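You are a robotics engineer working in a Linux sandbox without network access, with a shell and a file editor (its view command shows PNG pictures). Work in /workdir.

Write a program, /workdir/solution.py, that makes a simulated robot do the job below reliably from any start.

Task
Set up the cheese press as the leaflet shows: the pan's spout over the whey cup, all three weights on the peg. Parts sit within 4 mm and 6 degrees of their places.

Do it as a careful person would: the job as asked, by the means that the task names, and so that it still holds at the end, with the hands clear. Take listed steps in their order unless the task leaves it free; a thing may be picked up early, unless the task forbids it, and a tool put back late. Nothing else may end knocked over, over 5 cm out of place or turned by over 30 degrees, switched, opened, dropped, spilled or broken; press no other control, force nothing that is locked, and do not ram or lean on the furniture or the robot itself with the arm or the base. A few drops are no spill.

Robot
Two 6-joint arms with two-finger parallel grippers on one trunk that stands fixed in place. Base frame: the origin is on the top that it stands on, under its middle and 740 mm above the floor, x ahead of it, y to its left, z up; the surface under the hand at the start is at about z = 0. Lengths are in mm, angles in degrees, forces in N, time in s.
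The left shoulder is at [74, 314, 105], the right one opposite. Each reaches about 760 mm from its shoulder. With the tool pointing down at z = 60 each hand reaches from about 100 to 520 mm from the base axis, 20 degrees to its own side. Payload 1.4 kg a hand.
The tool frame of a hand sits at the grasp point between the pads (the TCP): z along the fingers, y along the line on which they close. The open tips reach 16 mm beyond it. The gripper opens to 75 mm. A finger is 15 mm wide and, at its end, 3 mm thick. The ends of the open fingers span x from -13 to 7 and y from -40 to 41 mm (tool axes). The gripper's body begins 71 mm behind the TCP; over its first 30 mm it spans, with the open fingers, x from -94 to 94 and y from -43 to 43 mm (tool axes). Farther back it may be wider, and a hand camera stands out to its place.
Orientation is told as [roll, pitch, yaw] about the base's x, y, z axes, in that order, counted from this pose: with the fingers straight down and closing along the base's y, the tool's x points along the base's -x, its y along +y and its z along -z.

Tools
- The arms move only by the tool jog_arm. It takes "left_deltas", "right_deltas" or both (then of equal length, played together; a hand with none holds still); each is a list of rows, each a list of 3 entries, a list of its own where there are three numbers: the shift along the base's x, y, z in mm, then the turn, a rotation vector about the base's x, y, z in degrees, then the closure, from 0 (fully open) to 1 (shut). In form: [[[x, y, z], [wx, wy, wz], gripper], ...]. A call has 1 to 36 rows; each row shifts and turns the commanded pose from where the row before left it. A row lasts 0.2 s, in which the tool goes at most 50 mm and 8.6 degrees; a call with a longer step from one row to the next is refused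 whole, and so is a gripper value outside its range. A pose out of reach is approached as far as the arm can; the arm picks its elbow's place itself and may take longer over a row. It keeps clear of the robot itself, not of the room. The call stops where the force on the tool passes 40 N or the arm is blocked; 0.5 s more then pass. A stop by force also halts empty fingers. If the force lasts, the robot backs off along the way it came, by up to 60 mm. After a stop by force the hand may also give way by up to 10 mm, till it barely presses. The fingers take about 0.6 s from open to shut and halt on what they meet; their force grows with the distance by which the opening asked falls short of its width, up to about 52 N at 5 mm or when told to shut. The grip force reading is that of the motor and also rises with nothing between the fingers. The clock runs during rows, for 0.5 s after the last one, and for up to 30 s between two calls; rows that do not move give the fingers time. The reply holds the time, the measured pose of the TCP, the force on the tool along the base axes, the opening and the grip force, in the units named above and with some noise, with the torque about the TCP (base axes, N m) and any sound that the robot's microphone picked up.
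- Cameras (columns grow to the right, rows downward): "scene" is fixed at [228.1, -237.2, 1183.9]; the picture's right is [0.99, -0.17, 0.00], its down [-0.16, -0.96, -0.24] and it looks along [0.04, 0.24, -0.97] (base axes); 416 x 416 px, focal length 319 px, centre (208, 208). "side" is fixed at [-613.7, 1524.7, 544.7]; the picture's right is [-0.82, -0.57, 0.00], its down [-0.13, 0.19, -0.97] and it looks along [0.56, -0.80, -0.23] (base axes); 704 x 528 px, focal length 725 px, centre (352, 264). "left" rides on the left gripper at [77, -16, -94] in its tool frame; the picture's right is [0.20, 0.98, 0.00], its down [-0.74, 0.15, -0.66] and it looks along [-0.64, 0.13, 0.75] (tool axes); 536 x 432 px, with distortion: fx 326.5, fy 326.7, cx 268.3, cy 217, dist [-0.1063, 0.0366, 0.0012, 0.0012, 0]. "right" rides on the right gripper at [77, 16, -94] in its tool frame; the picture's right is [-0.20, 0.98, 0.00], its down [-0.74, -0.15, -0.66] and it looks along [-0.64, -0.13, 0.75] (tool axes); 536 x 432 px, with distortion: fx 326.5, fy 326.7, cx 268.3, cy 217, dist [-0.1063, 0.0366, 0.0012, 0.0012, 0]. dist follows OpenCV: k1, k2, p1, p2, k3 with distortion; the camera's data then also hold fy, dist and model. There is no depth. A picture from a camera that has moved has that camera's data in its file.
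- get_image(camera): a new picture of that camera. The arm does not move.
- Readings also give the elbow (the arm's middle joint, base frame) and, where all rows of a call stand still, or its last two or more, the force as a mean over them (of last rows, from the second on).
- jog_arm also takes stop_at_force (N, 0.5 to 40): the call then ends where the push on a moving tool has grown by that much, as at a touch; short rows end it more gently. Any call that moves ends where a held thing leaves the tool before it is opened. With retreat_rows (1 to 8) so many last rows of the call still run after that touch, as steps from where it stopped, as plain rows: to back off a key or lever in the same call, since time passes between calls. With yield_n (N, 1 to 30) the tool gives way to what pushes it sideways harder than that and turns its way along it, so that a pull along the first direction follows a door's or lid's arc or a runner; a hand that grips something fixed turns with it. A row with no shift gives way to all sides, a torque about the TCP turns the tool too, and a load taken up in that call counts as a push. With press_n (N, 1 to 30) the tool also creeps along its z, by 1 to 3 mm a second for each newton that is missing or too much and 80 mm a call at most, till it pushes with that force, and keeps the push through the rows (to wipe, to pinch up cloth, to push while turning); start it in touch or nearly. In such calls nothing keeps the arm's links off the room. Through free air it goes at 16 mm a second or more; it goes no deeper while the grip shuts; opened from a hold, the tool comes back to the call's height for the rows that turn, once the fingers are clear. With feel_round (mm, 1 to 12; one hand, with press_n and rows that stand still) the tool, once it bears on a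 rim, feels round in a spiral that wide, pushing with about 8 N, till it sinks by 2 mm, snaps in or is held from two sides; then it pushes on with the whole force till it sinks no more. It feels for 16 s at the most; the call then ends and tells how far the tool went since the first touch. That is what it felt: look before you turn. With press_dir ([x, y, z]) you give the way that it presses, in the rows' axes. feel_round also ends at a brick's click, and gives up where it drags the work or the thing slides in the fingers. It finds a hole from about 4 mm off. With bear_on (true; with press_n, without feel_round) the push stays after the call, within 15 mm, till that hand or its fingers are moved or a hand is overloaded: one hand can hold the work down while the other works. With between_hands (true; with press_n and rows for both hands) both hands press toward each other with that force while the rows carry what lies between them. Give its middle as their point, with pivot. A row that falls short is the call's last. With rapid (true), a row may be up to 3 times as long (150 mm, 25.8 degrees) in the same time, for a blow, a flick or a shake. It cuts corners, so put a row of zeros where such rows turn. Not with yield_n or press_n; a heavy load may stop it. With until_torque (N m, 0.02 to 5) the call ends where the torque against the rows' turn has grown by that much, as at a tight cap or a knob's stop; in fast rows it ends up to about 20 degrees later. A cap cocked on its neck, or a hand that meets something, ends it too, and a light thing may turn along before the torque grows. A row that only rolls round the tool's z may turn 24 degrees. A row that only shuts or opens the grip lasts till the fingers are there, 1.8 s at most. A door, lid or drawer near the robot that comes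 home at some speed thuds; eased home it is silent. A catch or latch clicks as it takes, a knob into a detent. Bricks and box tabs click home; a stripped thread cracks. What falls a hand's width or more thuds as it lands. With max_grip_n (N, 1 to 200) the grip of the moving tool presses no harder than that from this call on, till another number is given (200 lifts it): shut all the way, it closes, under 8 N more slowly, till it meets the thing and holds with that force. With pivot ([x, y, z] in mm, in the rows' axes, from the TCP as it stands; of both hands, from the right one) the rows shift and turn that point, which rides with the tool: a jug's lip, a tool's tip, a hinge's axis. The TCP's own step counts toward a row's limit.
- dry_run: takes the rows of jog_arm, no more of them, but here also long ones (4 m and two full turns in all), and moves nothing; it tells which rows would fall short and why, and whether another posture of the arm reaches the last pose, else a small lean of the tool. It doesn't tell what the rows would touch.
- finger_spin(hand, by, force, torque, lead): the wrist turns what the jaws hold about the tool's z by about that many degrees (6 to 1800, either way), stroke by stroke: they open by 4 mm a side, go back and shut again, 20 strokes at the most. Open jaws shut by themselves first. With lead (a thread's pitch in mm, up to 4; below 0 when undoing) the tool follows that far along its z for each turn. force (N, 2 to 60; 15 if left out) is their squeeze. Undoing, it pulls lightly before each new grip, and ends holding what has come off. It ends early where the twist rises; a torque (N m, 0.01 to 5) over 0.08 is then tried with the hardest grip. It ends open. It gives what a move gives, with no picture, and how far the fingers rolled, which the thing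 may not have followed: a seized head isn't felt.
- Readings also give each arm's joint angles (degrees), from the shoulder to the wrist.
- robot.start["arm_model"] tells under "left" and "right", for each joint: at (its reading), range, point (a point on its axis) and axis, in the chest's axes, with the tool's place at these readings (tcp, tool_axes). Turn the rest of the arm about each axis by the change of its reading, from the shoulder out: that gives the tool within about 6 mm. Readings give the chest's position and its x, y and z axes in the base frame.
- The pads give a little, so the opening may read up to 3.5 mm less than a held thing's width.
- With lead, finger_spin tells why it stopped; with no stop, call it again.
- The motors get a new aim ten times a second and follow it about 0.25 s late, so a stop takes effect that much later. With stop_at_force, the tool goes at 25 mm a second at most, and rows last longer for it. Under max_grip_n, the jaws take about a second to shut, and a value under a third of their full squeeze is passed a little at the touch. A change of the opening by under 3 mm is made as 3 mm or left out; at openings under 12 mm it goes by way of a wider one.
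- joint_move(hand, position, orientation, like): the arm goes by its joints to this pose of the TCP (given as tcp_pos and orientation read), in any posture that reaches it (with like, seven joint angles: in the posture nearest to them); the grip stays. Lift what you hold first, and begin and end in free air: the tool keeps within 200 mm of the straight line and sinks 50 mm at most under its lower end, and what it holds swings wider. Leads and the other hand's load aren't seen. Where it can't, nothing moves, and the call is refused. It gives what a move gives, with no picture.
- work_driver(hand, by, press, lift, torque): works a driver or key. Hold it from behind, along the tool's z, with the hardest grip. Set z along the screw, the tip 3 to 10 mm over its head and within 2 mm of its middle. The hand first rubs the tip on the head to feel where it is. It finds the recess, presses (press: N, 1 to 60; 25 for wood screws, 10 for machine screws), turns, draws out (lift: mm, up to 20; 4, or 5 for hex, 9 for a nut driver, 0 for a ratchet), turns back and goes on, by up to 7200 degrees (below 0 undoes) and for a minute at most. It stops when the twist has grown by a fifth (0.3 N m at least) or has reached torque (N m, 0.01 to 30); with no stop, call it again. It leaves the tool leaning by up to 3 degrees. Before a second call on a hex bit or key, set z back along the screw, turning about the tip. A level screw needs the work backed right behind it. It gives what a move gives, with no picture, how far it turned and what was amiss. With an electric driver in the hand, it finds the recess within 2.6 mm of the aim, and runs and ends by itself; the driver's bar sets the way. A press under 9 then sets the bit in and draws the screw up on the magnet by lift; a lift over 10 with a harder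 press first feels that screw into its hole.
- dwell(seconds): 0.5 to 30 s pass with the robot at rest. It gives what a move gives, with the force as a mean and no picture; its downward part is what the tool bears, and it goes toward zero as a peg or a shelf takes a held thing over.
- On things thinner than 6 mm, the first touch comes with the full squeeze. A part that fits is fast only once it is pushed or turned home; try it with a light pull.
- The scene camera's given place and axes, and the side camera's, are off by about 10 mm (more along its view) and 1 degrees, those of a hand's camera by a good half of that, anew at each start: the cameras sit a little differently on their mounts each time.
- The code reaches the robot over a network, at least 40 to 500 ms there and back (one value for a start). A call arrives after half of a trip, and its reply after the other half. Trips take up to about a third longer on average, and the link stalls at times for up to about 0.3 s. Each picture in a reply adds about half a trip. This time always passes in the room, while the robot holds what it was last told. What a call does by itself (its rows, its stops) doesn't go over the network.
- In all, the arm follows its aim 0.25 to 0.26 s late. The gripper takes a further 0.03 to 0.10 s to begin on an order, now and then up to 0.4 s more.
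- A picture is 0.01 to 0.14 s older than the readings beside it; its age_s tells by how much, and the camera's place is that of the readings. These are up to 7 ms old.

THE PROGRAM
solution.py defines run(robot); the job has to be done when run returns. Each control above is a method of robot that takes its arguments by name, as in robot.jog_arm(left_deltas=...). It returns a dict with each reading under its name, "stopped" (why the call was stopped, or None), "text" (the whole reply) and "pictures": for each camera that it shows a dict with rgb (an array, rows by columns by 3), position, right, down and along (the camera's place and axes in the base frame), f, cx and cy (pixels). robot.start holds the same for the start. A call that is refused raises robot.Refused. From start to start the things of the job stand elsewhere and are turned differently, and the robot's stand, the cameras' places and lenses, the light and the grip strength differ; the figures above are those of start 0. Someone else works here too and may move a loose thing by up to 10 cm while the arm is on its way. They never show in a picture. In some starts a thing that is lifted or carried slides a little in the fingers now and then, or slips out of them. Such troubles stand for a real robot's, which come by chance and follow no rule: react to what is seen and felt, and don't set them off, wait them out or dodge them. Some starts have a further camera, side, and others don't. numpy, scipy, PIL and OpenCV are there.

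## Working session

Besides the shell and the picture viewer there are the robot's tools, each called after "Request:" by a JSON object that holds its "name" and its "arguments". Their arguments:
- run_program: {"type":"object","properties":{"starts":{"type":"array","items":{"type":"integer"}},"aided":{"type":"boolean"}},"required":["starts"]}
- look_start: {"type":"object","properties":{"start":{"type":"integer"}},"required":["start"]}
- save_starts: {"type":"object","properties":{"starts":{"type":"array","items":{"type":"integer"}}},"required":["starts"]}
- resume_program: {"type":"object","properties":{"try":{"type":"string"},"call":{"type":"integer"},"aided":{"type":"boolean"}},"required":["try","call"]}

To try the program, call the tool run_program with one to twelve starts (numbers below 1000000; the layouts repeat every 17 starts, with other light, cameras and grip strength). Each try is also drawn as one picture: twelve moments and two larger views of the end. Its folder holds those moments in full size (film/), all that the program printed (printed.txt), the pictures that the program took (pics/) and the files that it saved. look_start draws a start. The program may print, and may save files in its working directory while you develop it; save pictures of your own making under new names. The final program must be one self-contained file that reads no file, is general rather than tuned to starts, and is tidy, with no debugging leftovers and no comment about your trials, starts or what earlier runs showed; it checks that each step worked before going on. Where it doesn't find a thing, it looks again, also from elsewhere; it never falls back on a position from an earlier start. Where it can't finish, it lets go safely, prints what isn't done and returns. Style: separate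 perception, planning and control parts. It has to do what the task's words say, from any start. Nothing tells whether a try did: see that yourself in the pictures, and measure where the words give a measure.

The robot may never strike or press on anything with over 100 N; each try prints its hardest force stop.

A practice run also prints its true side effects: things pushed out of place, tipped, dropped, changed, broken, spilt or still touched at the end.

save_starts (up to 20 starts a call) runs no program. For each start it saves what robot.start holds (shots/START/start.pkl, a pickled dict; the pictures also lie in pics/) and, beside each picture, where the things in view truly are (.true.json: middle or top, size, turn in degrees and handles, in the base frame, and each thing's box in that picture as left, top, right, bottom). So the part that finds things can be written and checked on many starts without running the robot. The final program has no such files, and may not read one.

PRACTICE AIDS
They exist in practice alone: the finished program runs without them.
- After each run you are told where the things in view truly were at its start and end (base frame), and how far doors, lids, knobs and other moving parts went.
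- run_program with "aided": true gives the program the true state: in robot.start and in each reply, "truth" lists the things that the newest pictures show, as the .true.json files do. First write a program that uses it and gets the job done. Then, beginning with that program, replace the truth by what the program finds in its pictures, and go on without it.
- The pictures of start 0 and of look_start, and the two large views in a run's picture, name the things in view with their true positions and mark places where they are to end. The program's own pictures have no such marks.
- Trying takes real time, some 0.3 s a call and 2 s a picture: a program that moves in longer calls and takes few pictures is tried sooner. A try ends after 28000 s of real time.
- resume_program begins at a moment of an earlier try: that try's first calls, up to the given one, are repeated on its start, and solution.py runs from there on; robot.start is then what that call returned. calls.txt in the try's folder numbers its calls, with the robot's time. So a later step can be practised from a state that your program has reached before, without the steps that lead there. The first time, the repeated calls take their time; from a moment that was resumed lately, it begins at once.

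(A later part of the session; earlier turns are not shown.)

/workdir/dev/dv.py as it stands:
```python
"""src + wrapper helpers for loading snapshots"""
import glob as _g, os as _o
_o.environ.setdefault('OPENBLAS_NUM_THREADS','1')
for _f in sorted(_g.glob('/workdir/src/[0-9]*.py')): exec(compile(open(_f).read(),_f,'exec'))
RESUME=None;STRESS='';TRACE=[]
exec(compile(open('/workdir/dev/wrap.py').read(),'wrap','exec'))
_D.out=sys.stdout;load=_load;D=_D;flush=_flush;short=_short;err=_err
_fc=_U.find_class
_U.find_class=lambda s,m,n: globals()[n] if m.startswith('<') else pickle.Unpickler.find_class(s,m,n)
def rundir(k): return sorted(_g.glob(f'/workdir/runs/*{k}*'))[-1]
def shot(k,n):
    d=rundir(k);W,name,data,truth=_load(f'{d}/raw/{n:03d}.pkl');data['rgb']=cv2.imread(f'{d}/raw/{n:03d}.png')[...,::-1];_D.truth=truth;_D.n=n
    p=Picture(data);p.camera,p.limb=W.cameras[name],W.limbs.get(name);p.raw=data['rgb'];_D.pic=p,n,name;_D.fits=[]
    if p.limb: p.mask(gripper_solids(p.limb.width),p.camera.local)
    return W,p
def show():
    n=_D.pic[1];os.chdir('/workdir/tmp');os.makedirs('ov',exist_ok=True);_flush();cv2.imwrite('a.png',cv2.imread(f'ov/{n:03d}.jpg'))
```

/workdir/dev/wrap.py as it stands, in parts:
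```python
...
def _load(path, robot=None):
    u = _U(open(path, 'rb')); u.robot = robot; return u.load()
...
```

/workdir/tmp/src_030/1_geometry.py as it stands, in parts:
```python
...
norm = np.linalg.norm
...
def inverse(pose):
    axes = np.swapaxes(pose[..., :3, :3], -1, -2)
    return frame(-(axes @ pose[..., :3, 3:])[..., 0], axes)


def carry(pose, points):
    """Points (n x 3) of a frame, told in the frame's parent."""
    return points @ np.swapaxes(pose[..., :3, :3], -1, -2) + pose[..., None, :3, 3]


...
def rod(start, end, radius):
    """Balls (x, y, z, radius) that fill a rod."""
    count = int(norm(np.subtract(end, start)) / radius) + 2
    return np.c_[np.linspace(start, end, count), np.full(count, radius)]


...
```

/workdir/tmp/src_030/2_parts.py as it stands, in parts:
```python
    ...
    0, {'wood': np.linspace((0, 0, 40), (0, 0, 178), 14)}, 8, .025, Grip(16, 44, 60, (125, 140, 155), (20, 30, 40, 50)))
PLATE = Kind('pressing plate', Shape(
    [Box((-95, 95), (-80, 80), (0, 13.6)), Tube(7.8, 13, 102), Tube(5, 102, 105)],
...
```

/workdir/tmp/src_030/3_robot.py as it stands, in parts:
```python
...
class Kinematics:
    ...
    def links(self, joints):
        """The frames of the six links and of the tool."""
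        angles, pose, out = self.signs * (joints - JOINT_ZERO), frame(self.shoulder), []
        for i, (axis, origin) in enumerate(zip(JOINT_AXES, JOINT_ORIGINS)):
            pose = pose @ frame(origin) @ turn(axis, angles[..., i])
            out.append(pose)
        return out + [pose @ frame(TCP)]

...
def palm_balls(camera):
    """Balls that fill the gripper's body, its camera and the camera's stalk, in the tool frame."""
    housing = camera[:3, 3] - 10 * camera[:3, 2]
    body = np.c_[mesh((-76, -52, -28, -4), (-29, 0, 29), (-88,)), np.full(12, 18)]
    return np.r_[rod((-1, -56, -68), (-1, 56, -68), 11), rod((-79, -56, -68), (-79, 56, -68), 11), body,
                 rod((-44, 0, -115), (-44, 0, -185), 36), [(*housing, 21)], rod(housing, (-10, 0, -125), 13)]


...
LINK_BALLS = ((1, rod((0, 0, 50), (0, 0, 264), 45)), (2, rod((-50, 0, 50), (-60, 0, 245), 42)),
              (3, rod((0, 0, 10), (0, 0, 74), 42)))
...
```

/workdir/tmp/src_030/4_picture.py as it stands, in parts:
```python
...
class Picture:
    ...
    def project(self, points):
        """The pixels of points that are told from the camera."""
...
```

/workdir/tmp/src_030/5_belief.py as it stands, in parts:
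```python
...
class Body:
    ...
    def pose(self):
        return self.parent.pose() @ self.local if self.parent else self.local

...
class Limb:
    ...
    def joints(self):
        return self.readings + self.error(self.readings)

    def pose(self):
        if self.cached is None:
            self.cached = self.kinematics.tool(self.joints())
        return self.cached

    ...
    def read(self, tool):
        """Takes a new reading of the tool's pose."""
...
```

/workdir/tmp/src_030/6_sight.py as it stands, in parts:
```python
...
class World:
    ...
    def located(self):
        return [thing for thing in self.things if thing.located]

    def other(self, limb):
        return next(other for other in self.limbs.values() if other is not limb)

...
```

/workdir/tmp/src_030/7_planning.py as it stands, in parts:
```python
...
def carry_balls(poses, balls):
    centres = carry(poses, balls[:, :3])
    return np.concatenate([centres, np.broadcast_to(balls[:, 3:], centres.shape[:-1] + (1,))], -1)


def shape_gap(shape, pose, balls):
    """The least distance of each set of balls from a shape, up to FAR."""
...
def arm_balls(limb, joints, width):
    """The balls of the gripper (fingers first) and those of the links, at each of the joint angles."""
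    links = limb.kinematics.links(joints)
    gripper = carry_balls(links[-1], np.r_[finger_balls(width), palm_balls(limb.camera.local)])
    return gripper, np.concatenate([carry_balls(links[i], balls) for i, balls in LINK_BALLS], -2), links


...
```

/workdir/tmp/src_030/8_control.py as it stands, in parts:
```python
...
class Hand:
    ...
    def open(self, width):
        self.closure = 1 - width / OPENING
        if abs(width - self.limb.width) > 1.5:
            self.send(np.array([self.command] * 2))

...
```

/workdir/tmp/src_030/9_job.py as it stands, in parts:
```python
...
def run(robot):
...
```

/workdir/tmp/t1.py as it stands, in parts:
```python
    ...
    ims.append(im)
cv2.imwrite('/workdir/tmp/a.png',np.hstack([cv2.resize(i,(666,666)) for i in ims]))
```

```bash
cd /workdir && cat > tmp/t.py <<'E'
exec(open('/workdir/dev/dv.py').read())
rows=[]
for d in sorted(_g.glob('/workdir/runs/0[123]*_start*')):
    if not os.path.exists(d+'/sends.pkl'): continue
    for e in pickle.load(open(d+'/sends.pkl','rb')):
        if 'q' in e: rows.append((d[-14:].split('/')[-1],e['n'],e['h'],np.r_[[e['q0']],e['cs'],[e['q']]]))
W=_load('/workdir/runs/031_start1077/raw/046.pkl')[0]
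print(len(rows))
out=[]
fore=LINK_BALLS[1][1]
for name,n,h,Q in rows:
    if Q[:,3].max()<60: continue
    L=W.limbs[h];K=L.kinematics.links(Q);G=carry_balls(inverse(K[2])@K[-1],palm_balls(L.camera.local))
    g=(norm(G[:,:,None,:3]-fore[:,:3],axis=-1)-G[:,:,None,3]-fore[:,3]).min(2)
    i=g.min(1).argmin();out.append((g.min(),name,n,h,Q[i].round(),g[i].argmin(),Q[:,2].max(),Q[:,3].max()))
out.sort(key=lambda r:r[0])
for i,r in enumerate(out):
    if i<6 or (r[1],r[2]) in(('031_start1077',43),('027_start1014',85)): print(i,*r)
print('elbow',[(r[1],r[2],r[3],round(r[6])) for r in sorted(out,key=lambda r:-r[6])[:8]],sum(r[6]>128 for r in out))
print('wrist',sum(r[7]>81 for r in out))
for run,n,m in(('031_start1077',45,46),('027_start1014',87,90)):
    S=pickle.load(open(f'/workdir/runs/{run}/sends.pkl','rb'));e=[s for s in S if s['n']<n and s['h']=='left'][-1]
    W=_load(f'/workdir/runs/{run}/raw/{m:03d}.pkl')[0];L=W.limbs['left'];Q=np.r_[[e['q0']],e['cs']];Q=Q+L.errors[0]
    hand,arm,K=arm_balls(L,Q,75)
    print(run,{short(t)+str(i):round(shape_gap(t.shape,t.pose(),arm).min()) for i,t in enumerate(W.located()) if shape_gap(t.shape,t.pose(),arm).min()<60},len(e['cs']))
E
python3 tmp/t.py
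```

```text
26095
0 -22.700260312811203 027_start1015 888 right [ 50.  -8.  75.  60.  90. -85.] 38 90.8723527233478 60.254478894671266
1 -22.70025955148784 021_start217 813 right [ 51. -12.  81.  59.  90. -97.] 38 106.08936890603277 69.61235894994428
2 -22.70025645873003 017_start105 82 right [ 51.  31.  86.  64.  90. -81.] 38 86.08384408522588 65.5845979296269
3 -22.70025035176642 019_start208 13 left [  22.  -30.  121.   63.   90. -101.] 38 128.51384773310787 79.64366123388972
4 -22.700247791747273 017_start105 80 right [ 51.  30.  85.  65.  90. -80.] 38 85.21314032677263 66.12266452828445
5 -22.7002392825161 017_start108 185 left [ 55. -36. 106.  75.  90.  84.] 38 108.70878645892815 76.41240284566352
6501 -22.670139467877938 031_start1077 43 left [-21. -22. 102.  76.  87.   1.] 38 127.6352858548189 80.94180118684116
8273 -21.88425479922722 027_start1014 85 left [ 74.  29.  80.  29.  75. -21.] 38 131.91190310008628 81.93508368752396
elbow [('021_start223', 241, 'right', 154), ('021_start219', 716, 'left', 150), ('031_start1081', 755, 'left', 149), ('018_start129', 752, 'left', 149), ('018_start116', 821, 'left', 149), ('022_start231', 803, 'left', 148), ('022_start235', 803, 'left', 148), ('021_start218', 721, 'left', 148)] 986
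wrist 502
031_start1077 {'pla1': 45} 17
027_start1014 {'pla1': 50} 40
```

```bash
cd /workdir && cat > tmp/t.py <<'E'
exec(open('/workdir/dev/dv.py').read())
import bisect
out=[];EV=(('031_start1077',43),('027_start1014',85))
fore=LINK_BALLS[1][1];upper=LINK_BALLS[0][1]
for d in sorted(d for k in('019','021','022','024','027','031') for d in _g.glob(f'/workdir/runs/{k}_start*')):
    if not os.path.exists(d+'/sends.pkl'): continue
    ns=sorted(int(f.split('/')[-1][:-4]) for f in _g.glob(d+'/raw/*.pkl'));last=None
    for e in pickle.load(open(d+'/sends.pkl','rb')):
        if 'q' not in e or len(e['cs'])<5 or e['n']<20: continue
        m=ns[min(bisect.bisect(ns,e['n']),len(ns)-1)]
        if m!=last: W=_load(f'{d}/raw/{m:03d}.pkl')[0];last=m
        L=W.limbs[e['h']];Q=np.r_[[e['q0']],e['cs']]+L.errors[0];K=L.kinematics.links(Q)
        P=palm_balls(L.camera.local);P=P[~((P[:,0]==-44)&(P[:,3]==36))]
        G=carry_balls(inverse(K[2])@K[-1],P)
        g=(norm(G[:,:,None,:3]-fore[:,:3],axis=-1)-G[:,:,None,3]-fore[:,3]).min()
        th=[t for t in W.located() if not t.held]
        f=[min(shape_gap(t.shape,t.pose(),carry_balls(K[i],b)).min() for t in th) for i,b in LINK_BALLS[1:]]
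        out.append((d.split('/')[-1],e['n'],e['h'],g,*f,K[3][:,2,3].min(),Q[:,2].max(),Q[:,3].max(),(Q[:,2]+Q[:,3]).max(),np.abs(Q[:,4]-90).max(),Q,K[3][:,:3,3]))
pickle.dump(out,open('/workdir/tmp/lean.pkl','wb'))
A=np.array([r[3:11] for r in out]);print(len(A))
for i,r in enumerate(out):
    if r[:2] in EV: print(r[:3],A[i],'lower:',(A<A[i]).sum(0),'higher',(A>A[i]).sum(0))
print(A.min(0),A.max(0))
E
python3 tmp/t.py
```

```text
9452
('027_start1014', 85, 'left') [ 30.3  60.   49.7 213.9 132.2  82.8 215.1  57.7] lower: [  57   51  202   12 8208 9374 9448 9340] higher [9394    0 9249 9439 1243   77    3  111]
('031_start1077', 43, 'left') [ 52.1  60.   45.1 224.3 127.9  80.1 207.9  37. ] lower: [ 744   51  155   21 7619 9126 9410 8520] higher [8707    0 9296 9430 1832  325   41  931]
[ 22.9  40.3  12.7 166.8  41.2 -12.5  78.2   0. ] [ 72.5  60.   60.  559.5 162.8  85.9 216.1  66.5]
```

```bash
cd /workdir && cat > tmp/t.py <<'E'
import pickle,numpy as np
np.set_printoptions(precision=0,suppress=True,linewidth=170)
out=pickle.load(open('/workdir/tmp/lean.pkl','rb'));EV=(('031_start1077',43),('027_start1014',85))
print('lowest wrists')
for r in sorted(out,key=lambda r:r[6])[:26]:
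    i=r[12][:,2].argmin();print(r[:3],r[11][i],r[12][i],'link3 gap %.0f self %.0f'%(r[5],r[3]),'<<<'*(r[:2] in EV))
for ev in [r for r in out if r[:2] in EV]:
    i=(ev[11][:,2]+ev[11][:,3]).argmax();q=ev[11][i];print('near',q)
    for r in sorted(out,key=lambda r:np.linalg.norm(r[11][:,2:]-q[2:],axis=1).min())[:6]:
        j=np.linalg.norm(r[11][:,2:]-q[2:],axis=1).argmin();print('  ',r[:3],r[11][j])
E
python3 tmp/t.py; sed -n '/#7[0-9] /,/#87/p' runs/027_start1014/out.txt | grep " mv l" | cut -c1-150
```

```text
lowest wrists
('019_start207', 439, 'right') [ 48.  20. 131. -46.  92.  93.] [251. -91. 167.] link3 gap 60 self 43 
('019_start207', 435, 'right') [ 48.  19. 131. -47.  93.  94.] [247. -92. 169.] link3 gap 60 self 52 
('027_start1017', 43, 'left') [-48.  17. 127.  83.  35.  23.] [254. 515. 192.] link3 gap 57 self 43 
('027_start1017', 98, 'left') [-48.  16. 128.  82.  36.  22.] [251. 515. 195.] link3 gap 53 self 44 
('021_start218', 44, 'left') [-48.  17. 127.  83.  36.  24.] [255. 513. 196.] link3 gap 58 self 44 
('021_start218', 86, 'left') [-48.  16. 127.  82.  37.  24.] [254. 512. 199.] link3 gap 59 self 44 
('031_start1076', 396, 'right') [ 19.  12. 131. -13.  41.  82.] [ 316. -213.  202.] link3 gap 60 self 38 
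('031_start1076', 444, 'right') [ 19.  12. 131. -13.  42.  82.] [ 314. -213.  204.] link3 gap 60 self 37 
('024_start246', 70, 'left') [-28.   6. 136.  73.  35.  66.] [278. 413. 210.] link3 gap 60 self 35 
('024_start246', 45, 'left') [-28.   7. 135.  73.  35.  66.] [280. 416. 210.] link3 gap 60 self 35 
('022_start235', 521, 'right') [29. 35. 95. 39. 34. 89.] [ 408. -110.  212.] link3 gap 60 self 27 
('024_start247', 974, 'left') [75. 47. 72. 27. 90. -0.] [ 175. -142.  213.] link3 gap 60 self 65 
('027_start1014', 85, 'left') [-50.   9. 132.  83.  32.  87.] [226. 501. 214.] link3 gap 50 self 30 <<<
('027_start1014', 43, 'left') [-50.   9. 132.  83.  32.  88.] [228. 499. 214.] link3 gap 60 self 30 
('022_start235', 563, 'right') [29. 34. 96. 38. 33. 89.] [ 405. -112.  215.] link3 gap 60 self 30 
('019_start213', 201, 'right') [  3. -15. 153.  -9.  93.   2.] [ 219. -291.  219.] link3 gap 60 self 65 
('027_start1014', 515, 'right') [ 18.  19. 116.  41.  26. 107.] [ 364. -198.  221.] link3 gap 60 self 27 
('021_start223', 247, 'right') [-53. -38. 163.   8. 107.  34.] [ 116. -374.  222.] link3 gap 60 self 68 
('022_start230', 262, 'right') [  3. -16. 152.  -8.  93.   1.] [ 221. -293.  223.] link3 gap 60 self 65 
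('021_start223', 250, 'right') [-53. -38. 163.   8. 107.  35.] [ 117. -374.  223.] link3 gap 60 self 68 
('019_start204', 432, 'right') [19. 43. 78. 72. 34. 75.] [ 477. -156.  224.] link3 gap 60 self 32 
('031_start1077', 43, 'left') [-28.  10. 128.  80.  53.  35.] [302. 429. 224.] link3 gap 45 self 52 <<<
('022_start230', 259, 'right') [  3. -16. 152.  -8.  93.   1.] [ 222. -292.  224.] link3 gap 60 self 65 
('019_start213', 206, 'right') [  3. -16. 152.  -7.  93.   1.] [ 220. -292.  224.] link3 gap 60 self 65 
('027_start1017', 256, 'right') [-25.   3. 136. -11.  86.  -4.] [ 278. -403.  225.] link3 gap 60 self 65 
('024_start247', 247, 'right') [  3. -15. 151.  -7.  92.   2.] [ 224. -292.  225.] link3 gap 60 self 65 
near [-50.   9. 132.  83.  32.  87.]
   ('027_start1014', 85, 'left') [-50.   9. 132.  83.  32.  87.]
   ('027_start1014', 43, 'left') [-50.   8. 132.  83.  33.  88.]
   ('027_start1016', 144, 'left') [-44. -20. 133.  77.  35.  81.]
   ('027_start1016', 214, 'left') [-43. -20. 133.  77.  36.  81.]
   ('022_start228', 87, 'left') [-21.  -8. 127.  75.  40.  85.]
   ('027_start1002', 93, 'left') [-21. -58. 132.  70.  33.  88.]
near [-28.  10. 128.  80.  53.  35.]
   ('031_start1077', 43, 'left') [-28.  10. 128.  80.  53.  35.]
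   ('031_start1077', 71, 'left') [-28.  10. 127.  79.  53.  34.]
   ('022_start235', 44, 'left') [-48. -12. 125.  81.  53.  36.]
   ('021_start221', 190, 'left') [-32. -13. 123.  78.  53.  35.]
   ('024_start246', 70, 'left') [  1.   4. 124.  76.  53.  36.]
   ('022_start235', 88, 'left') [-70.  -7. 124.  81.  50.  39.]
```

```bash
cd /workdir && cat > tmp/t.py <<'E'
exec(open('/workdir/dev/dv.py').read())
for run in('031_start1077','027_start1014'):
    last=None
    for f in sorted(_g.glob(f'/workdir/runs/{run}/raw/*.pkl'))[:60]:
        t=[(x['centre'],x['yaw'],x['tilt']) for x in _load(f)[3] or [] if x['name']=='pressing plate']
        if t and t!=last: print(run,f[-7:-4],t);last=t
# pictures that show the other arm's wrist
c=[]
for f in _g.glob('/workdir/runs/031_start107[789]/raw/*.pkl'):
    W,name,data,_=_load(f)
    if name=='scene': continue
    L=W.limbs[name];O=W.other(L);K=O.kinematics.links(O.joints());V=inverse(L.camera.pose())@K[3];p=carry(V,np.array([(0,0,60.)]))[0]
    if p[2]>200 and abs(p[0])<.55*p[2] and -.5*p[2]<p[1]<.0*p[2]: c.append((abs(V[:3,0]@p)/norm(p)+norm(p)/1000,f))
c.sort();ims=[];used=[]
for s,f in c:
    n=int(f[-7:-4]);run=f.split('/')[-3]
    if any(r==run and abs(n-m)<40 for r,m in used): continue
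    used.append((run,n));W,p=shot(run,n);O=W.other(p.limb);K=O.kinematics.links(O.joints());V=inverse(p.camera.pose())
    im=cv2.resize(np.ascontiguousarray(p.raw[...,::-1]),None,fx=1.4,fy=1.4);im=(255*(im/255)**.6).astype(np.uint8)
    for B,col in [(carry_balls(V@K[i],b),(0,0,255) if i==3 else (0,255,0)) for i,b in LINK_BALLS[1:]]+[(carry_balls(V@K[-1],rod((-44,0,-115),(-44,0,-185),36)),(255,200,0))]:
        for b in B:
            if b[2]>60: u=p.project(b[:3])*1.4;cv2.circle(im,(int(u[0]),int(u[1])),int(1.4*326*b[3]/norm(b[:3])),col,1)
    cv2.putText(im,f'{run[-4:]} {n}',(5,22),0,.7,(0,255,255),2);ims.append(im)
    if len(ims)==4: break
print(len(c),len(ims));ims+=[ims[0]*0]*3
cv2.imwrite('/workdir/tmp/a.png',np.vstack([np.hstack(ims[:2]),np.hstack(ims[2:4])]))
E
python3 tmp/t.py
```

```text
031_start1077 005 [([307.0, 466.0, 61.0], 95.0, 0)]
031_start1077 046 [([306.0, 467.0, 61.0], 95.0, 0)]
027_start1014 005 [([328.0, 479.0, 61.0], -88.0, 0)]
027_start1014 090 [([340.0, 478.0, 61.0], -88.0, 0)]
6 4
```

View /workdir/tmp/a.png

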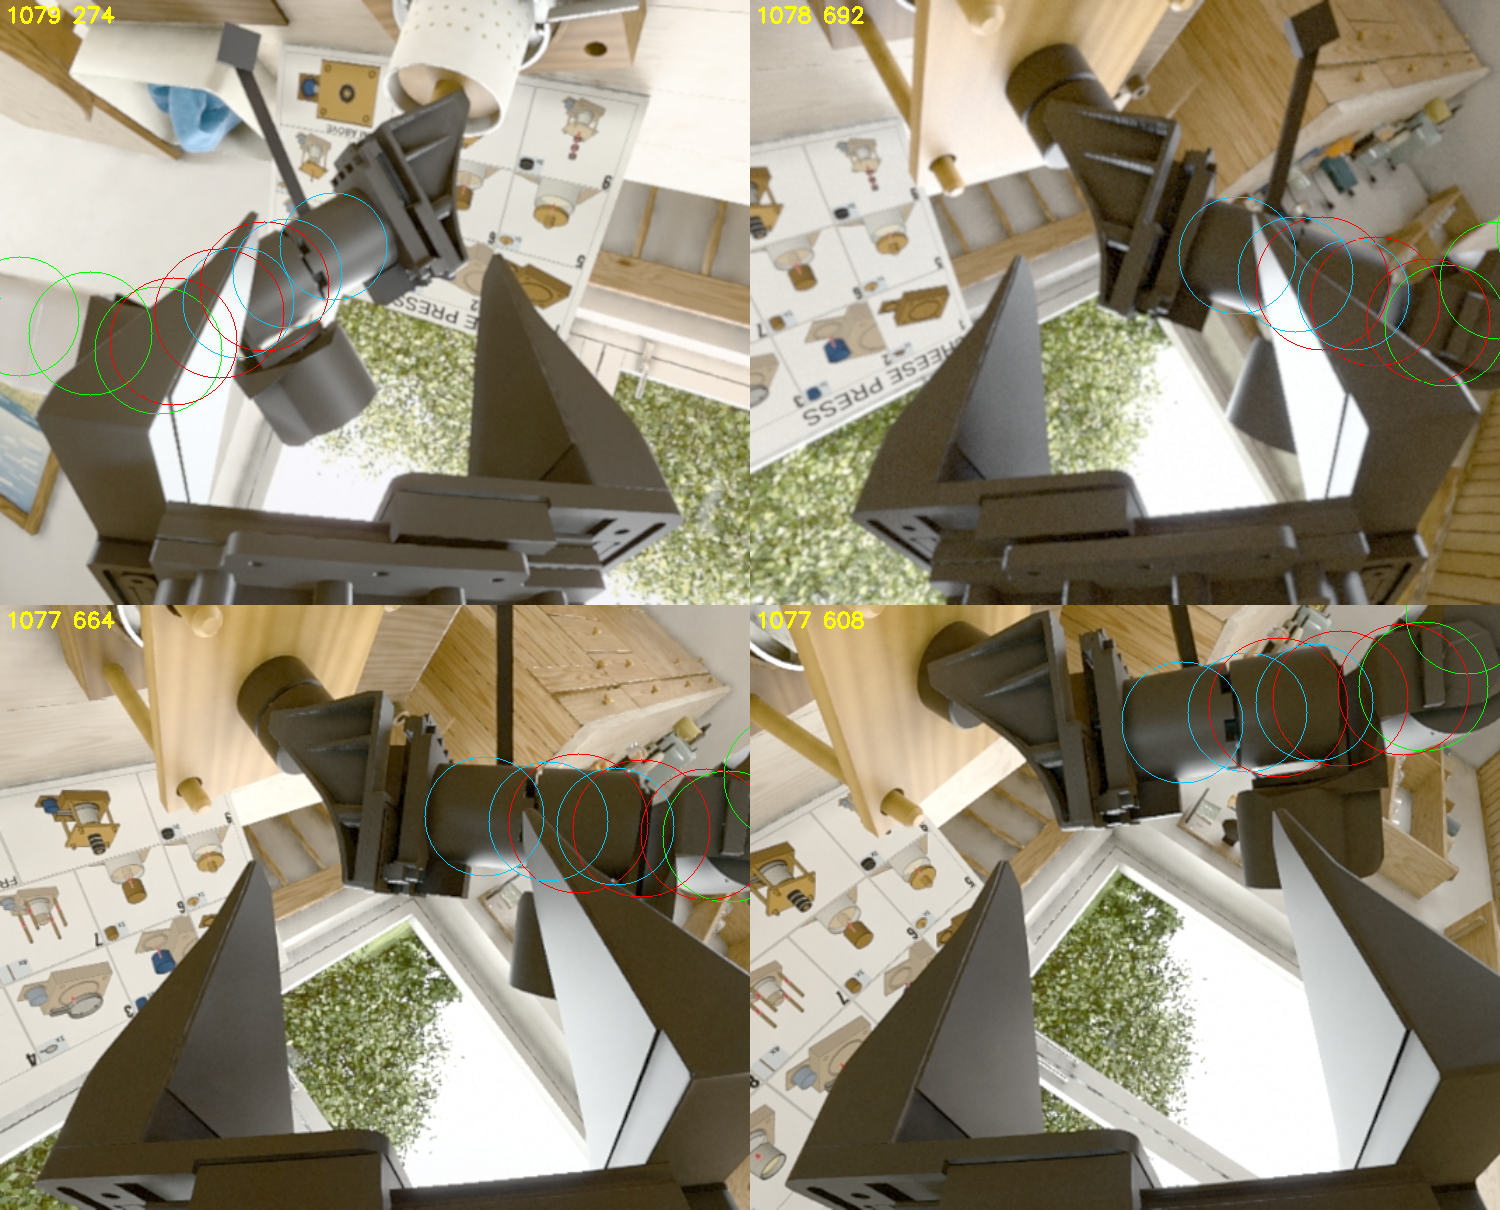

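```bash
cd /workdir && cat src/3_robot.py && cat tmp/t.py
```

```text
# ======================================================================================
# The robot's build
# ======================================================================================

JOINT_AXES = 'zyyyxz'
JOINT_ORIGINS = ((0, 0, 0), (20, 0, 0), (0, 0, 264), (-60, 0, 245), (0, 0, 74), (0, 0, 0))
JOINT_ZERO = np.array([0, 0, 0, 0, 90, 0])
JOINT_LOW = np.array([-148, -88, 28, -88, 20, -118])
JOINT_HIGH = np.array([148, 118, 175, 88, 160, 118])
TCP = np.array([44.1, 0, 166.3])
LINK_MASSES = ((1, (0, 0, 132), 1.47), (2, (-50, 0, 120), .98), (3, (0, 0, 55), .47),
               (4, (0, 0, 35), .4), (5, (5, 0, 90), .6))
FINGERS_DOWN = turn('y', 180)
OPENING = 75
FINGER_FRONT = 7.3
FINGER_SECTIONS = ((13.5, -3.8, 2.7), (.7, -15.3, 4.9), (-13.9, -29, 7.4), (-32, -50, 14.9),
                   (-51, -88, 22.7), (-68, -88, 22.7))


class Kinematics:
    """One arm as drawn. Side is 1 for the left and -1 for the right."""

    def __init__(self, side):
        self.side = side
        self.shoulder = np.array([60., 300 * side, 105])
        self.signs = np.array([-side, 1, 1, 1, -side, -side])

    def links(self, joints):
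        """The frames of the six links and of the tool."""
        angles, pose, out = self.signs * (joints - JOINT_ZERO), frame(self.shoulder), []
        for i, (axis, origin) in enumerate(zip(JOINT_AXES, JOINT_ORIGINS)):
            pose = pose @ frame(origin) @ turn(axis, angles[..., i])
            out.append(pose)
        return out + [pose @ frame(TCP)]

    def tool(self, joints):
        return self.links(joints)[-1]

    def solve(self, tool):
        """Joint angles for tool poses, elbow up; NaN where the arm is too short."""
        wrist = tool[..., :3, 3] - tool[..., :3, :3] @ TCP - self.shoulder
        swing = bearing(wrist)
        axes = turn('z', -swing) @ tool
        pitch = np.arctan2(axes[..., 0, 2], axes[..., 2, 2])
        pitch = np.where(pitch < -1, pitch + 2 * np.pi, pitch)
        out = np.hypot(wrist[..., 0], wrist[..., 1]) - 20 - 74 * np.sin(pitch)
        up = wrist[..., 2] - 74 * np.cos(pitch)
        upper, fore = 264, np.hypot(60, 245)
        cosine = (out ** 2 + up ** 2 - upper ** 2 - fore ** 2) / (2 * upper * fore)
        bend = np.arccos(np.where(np.abs(cosine) > .995, np.nan, cosine))
        lift = np.arctan2(out, up) - np.arctan2(fore * np.sin(bend), upper + fore * np.cos(bend))
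        elbow = bend + np.arctan2(60, 245)
        angles = [swing * DEG, lift, elbow, pitch - lift - elbow,
                  -np.arcsin(np.clip(axes[..., 1, 2], -1, 1)), np.arctan2(axes[..., 1, 0], axes[..., 1, 1])]
        return np.stack(angles, -1) / DEG * self.signs + JOINT_ZERO

    def screws(self, joints):
        """The twist of the tool, told at the base's origin, for one degree of each joint."""
        links = self.links(joints)
        columns = [adjoint(link)[:, 3 + 'xyz'.index(axis)] for link, axis in zip(links, JOINT_AXES)]
        return np.array(columns).T * self.signs

    def torques(self, joints, masses):
        """Torque of gravity (N m) on the joints from masses (link, place, kg)."""
        links, screws, out = self.links(joints), self.screws(joints), np.zeros(6)
        for link, place, mass in masses:
            x, y, _ = carry(links[link], np.array([place], float))[0]
            rise = screws[2] / DEG + screws[3] * y - screws[4] * x
            out[:link + 1] -= rise[:link + 1] * mass * 9.81e-3
        return out


def finger_point(side, width, x, thickness, z):
    return x, side * (width / 2 + thickness), z


def finger_outline(width):
    """The edges of both fingers that the hand's own camera sees against the room."""
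    chains = (((FINGER_FRONT, 0, 13), (FINGER_FRONT, 2.7, 13), (FINGER_FRONT, 7.4, -13.9),
               (FINGER_FRONT, 22.7, -51), (FINGER_FRONT, 22.7, -58)),
              ((-3.8, 0, 13), (-15.3, 0, .7), (-34, 1.3, -19.5)))
    return Shape([], lines=[(finger_point(side, width, *a), finger_point(side, width, *b))
                            for side in (-1, 1) for chain in chains for a, b in zip(chain, chain[1:])])


@lru_cache(64)
def gripper_solids(width):
    """The gripper in the tool frame, as far as it hides things."""
    solids = [Box((-12, 10), (-64, 64), (-72, -58)), Box((-90, -68), (-64, 64), (-72, -58)),
              Box((-90, 10), (-43, 43), (-101, -71)), Tube(32, -200, -101, x=-44)]
    for side in (-1, 1):
        for sections in (FINGER_SECTIONS[:3], FINGER_SECTIONS[2:]):
            solids.append(Hull([finger_point(side, width, x, t, z) for z, back, thickness in sections
                                for x in (back, FINGER_FRONT) for t in (0, thickness)]))
    return solids


@lru_cache(64)
def finger_balls(width):
    """Balls that fill both fingers, in the tool frame."""
    levels, backs, thicknesses = np.array(FINGER_SECTIONS[::-1]).T
    balls = []
    for z in (13, 8, 2, -5, -13, -22, -33, -45, -58):
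        radius, back = np.interp(z, levels, thicknesses) / 2, np.interp(z, levels, backs)
        count = int((FINGER_FRONT - back) / max(6, 2 * radius)) + 2
        for x in np.linspace(back + radius / 2, FINGER_FRONT - radius / 2, count):
            balls += [(*finger_point(side, width, x, radius, z), radius) for side in (-1, 1)]
    return np.array(balls)


def palm_balls(camera):
    """Balls that fill the gripper's body, its camera and the camera's stalk, in the tool frame."""
    housing = camera[:3, 3] - 10 * camera[:3, 2]
    body = np.c_[mesh((-76, -52, -28, -4), (-29, 0, 29), (-88,)), np.full(12, 18)]
    return np.r_[rod((-1, -56, -68), (-1, 56, -68), 11), rod((-79, -56, -68), (-79, 56, -68), 11), body,
                 rod((-44, 0, -115), (-44, 0, -185), 36), [(*housing, 21)], rod(housing, (-10, 0, -125), 13)]


FINGER_BALLS = len(finger_balls(0))
LINK_BALLS = ((1, rod((0, 0, 50), (0, 0, 264), 45)), (2, rod((-50, 0, 50), (-60, 0, 245), 42)),
              (3, rod((0, 0, 10), (0, 0, 74), 42)))
LINK_SOLIDS = ((1, Tube(45, -45, 305)), (2, Tube(45, -20, 285, x=-55)), (3, Tube(42, -35, 110)))


exec(open('/workdir/dev/dv.py').read())
for run in('031_start1077','027_start1014'):
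    last=None
    for f in sorted(_g.glob(f'/workdir/runs/{run}/raw/*.pkl'))[:60]:
        t=[(x['centre'],x['yaw'],x['tilt']) for x in _load(f)[3] or [] if x['name']=='pressing plate']
        if t and t!=last: print(run,f[-7:-4],t);last=t
# pictures that show the other arm's wrist
c=[]
for f in _g.glob('/workdir/runs/031_start107[789]/raw/*.pkl'):
    W,name,data,_=_load(f)
    if name=='scene': continue
    L=W.limbs[name];O=W.other(L);K=O.kinematics.links(O.joints());V=inverse(L.camera.pose())@K[3];p=carry(V,np.array([(0,0,60.)]))[0]
    if p[2]>200 and abs(p[0])<.55*p[2] and -.5*p[2]<p[1]<.0*p[2]: c.append((abs(V[:3,0]@p)/norm(p)+norm(p)/1000,f))
c.sort();ims=[];used=[]
for s,f in c:
    n=int(f[-7:-4]);run=f.split('/')[-3]
    if any(r==run and abs(n-m)<40 for r,m in used): continue
    used.append((run,n));W,p=shot(run,n);O=W.other(p.limb);K=O.kinematics.links(O.joints());V=inverse(p.camera.pose())
    im=cv2.resize(np.ascontiguousarray(p.raw[...,::-1]),None,fx=1.4,fy=1.4);im=(255*(im/255)**.6).astype(np.uint8)
    for B,col in [(carry_balls(V@K[i],b),(0,0,255) if i==3 else (0,255,0)) for i,b in LINK_BALLS[1:]]+[(carry_balls(V@K[-1],rod((-44,0,-115),(-44,0,-185),36)),(255,200,0))]:
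        for b in B:
            if b[2]>60: u=p.project(b[:3])*1.4;cv2.circle(im,(int(u[0]),int(u[1])),int(1.4*326*b[3]/norm(b[:3])),col,1)
    cv2.putText(im,f'{run[-4:]} {n}',(5,22),0,.7,(0,255,255),2);ims.append(im)
    if len(ims)==4: break
print(len(c),len(ims));ims+=[ims[0]*0]*3
cv2.imwrite('/workdir/tmp/a.png',np.vstack([np.hstack(ims[:2]),np.hstack(ims[2:4])]))
```

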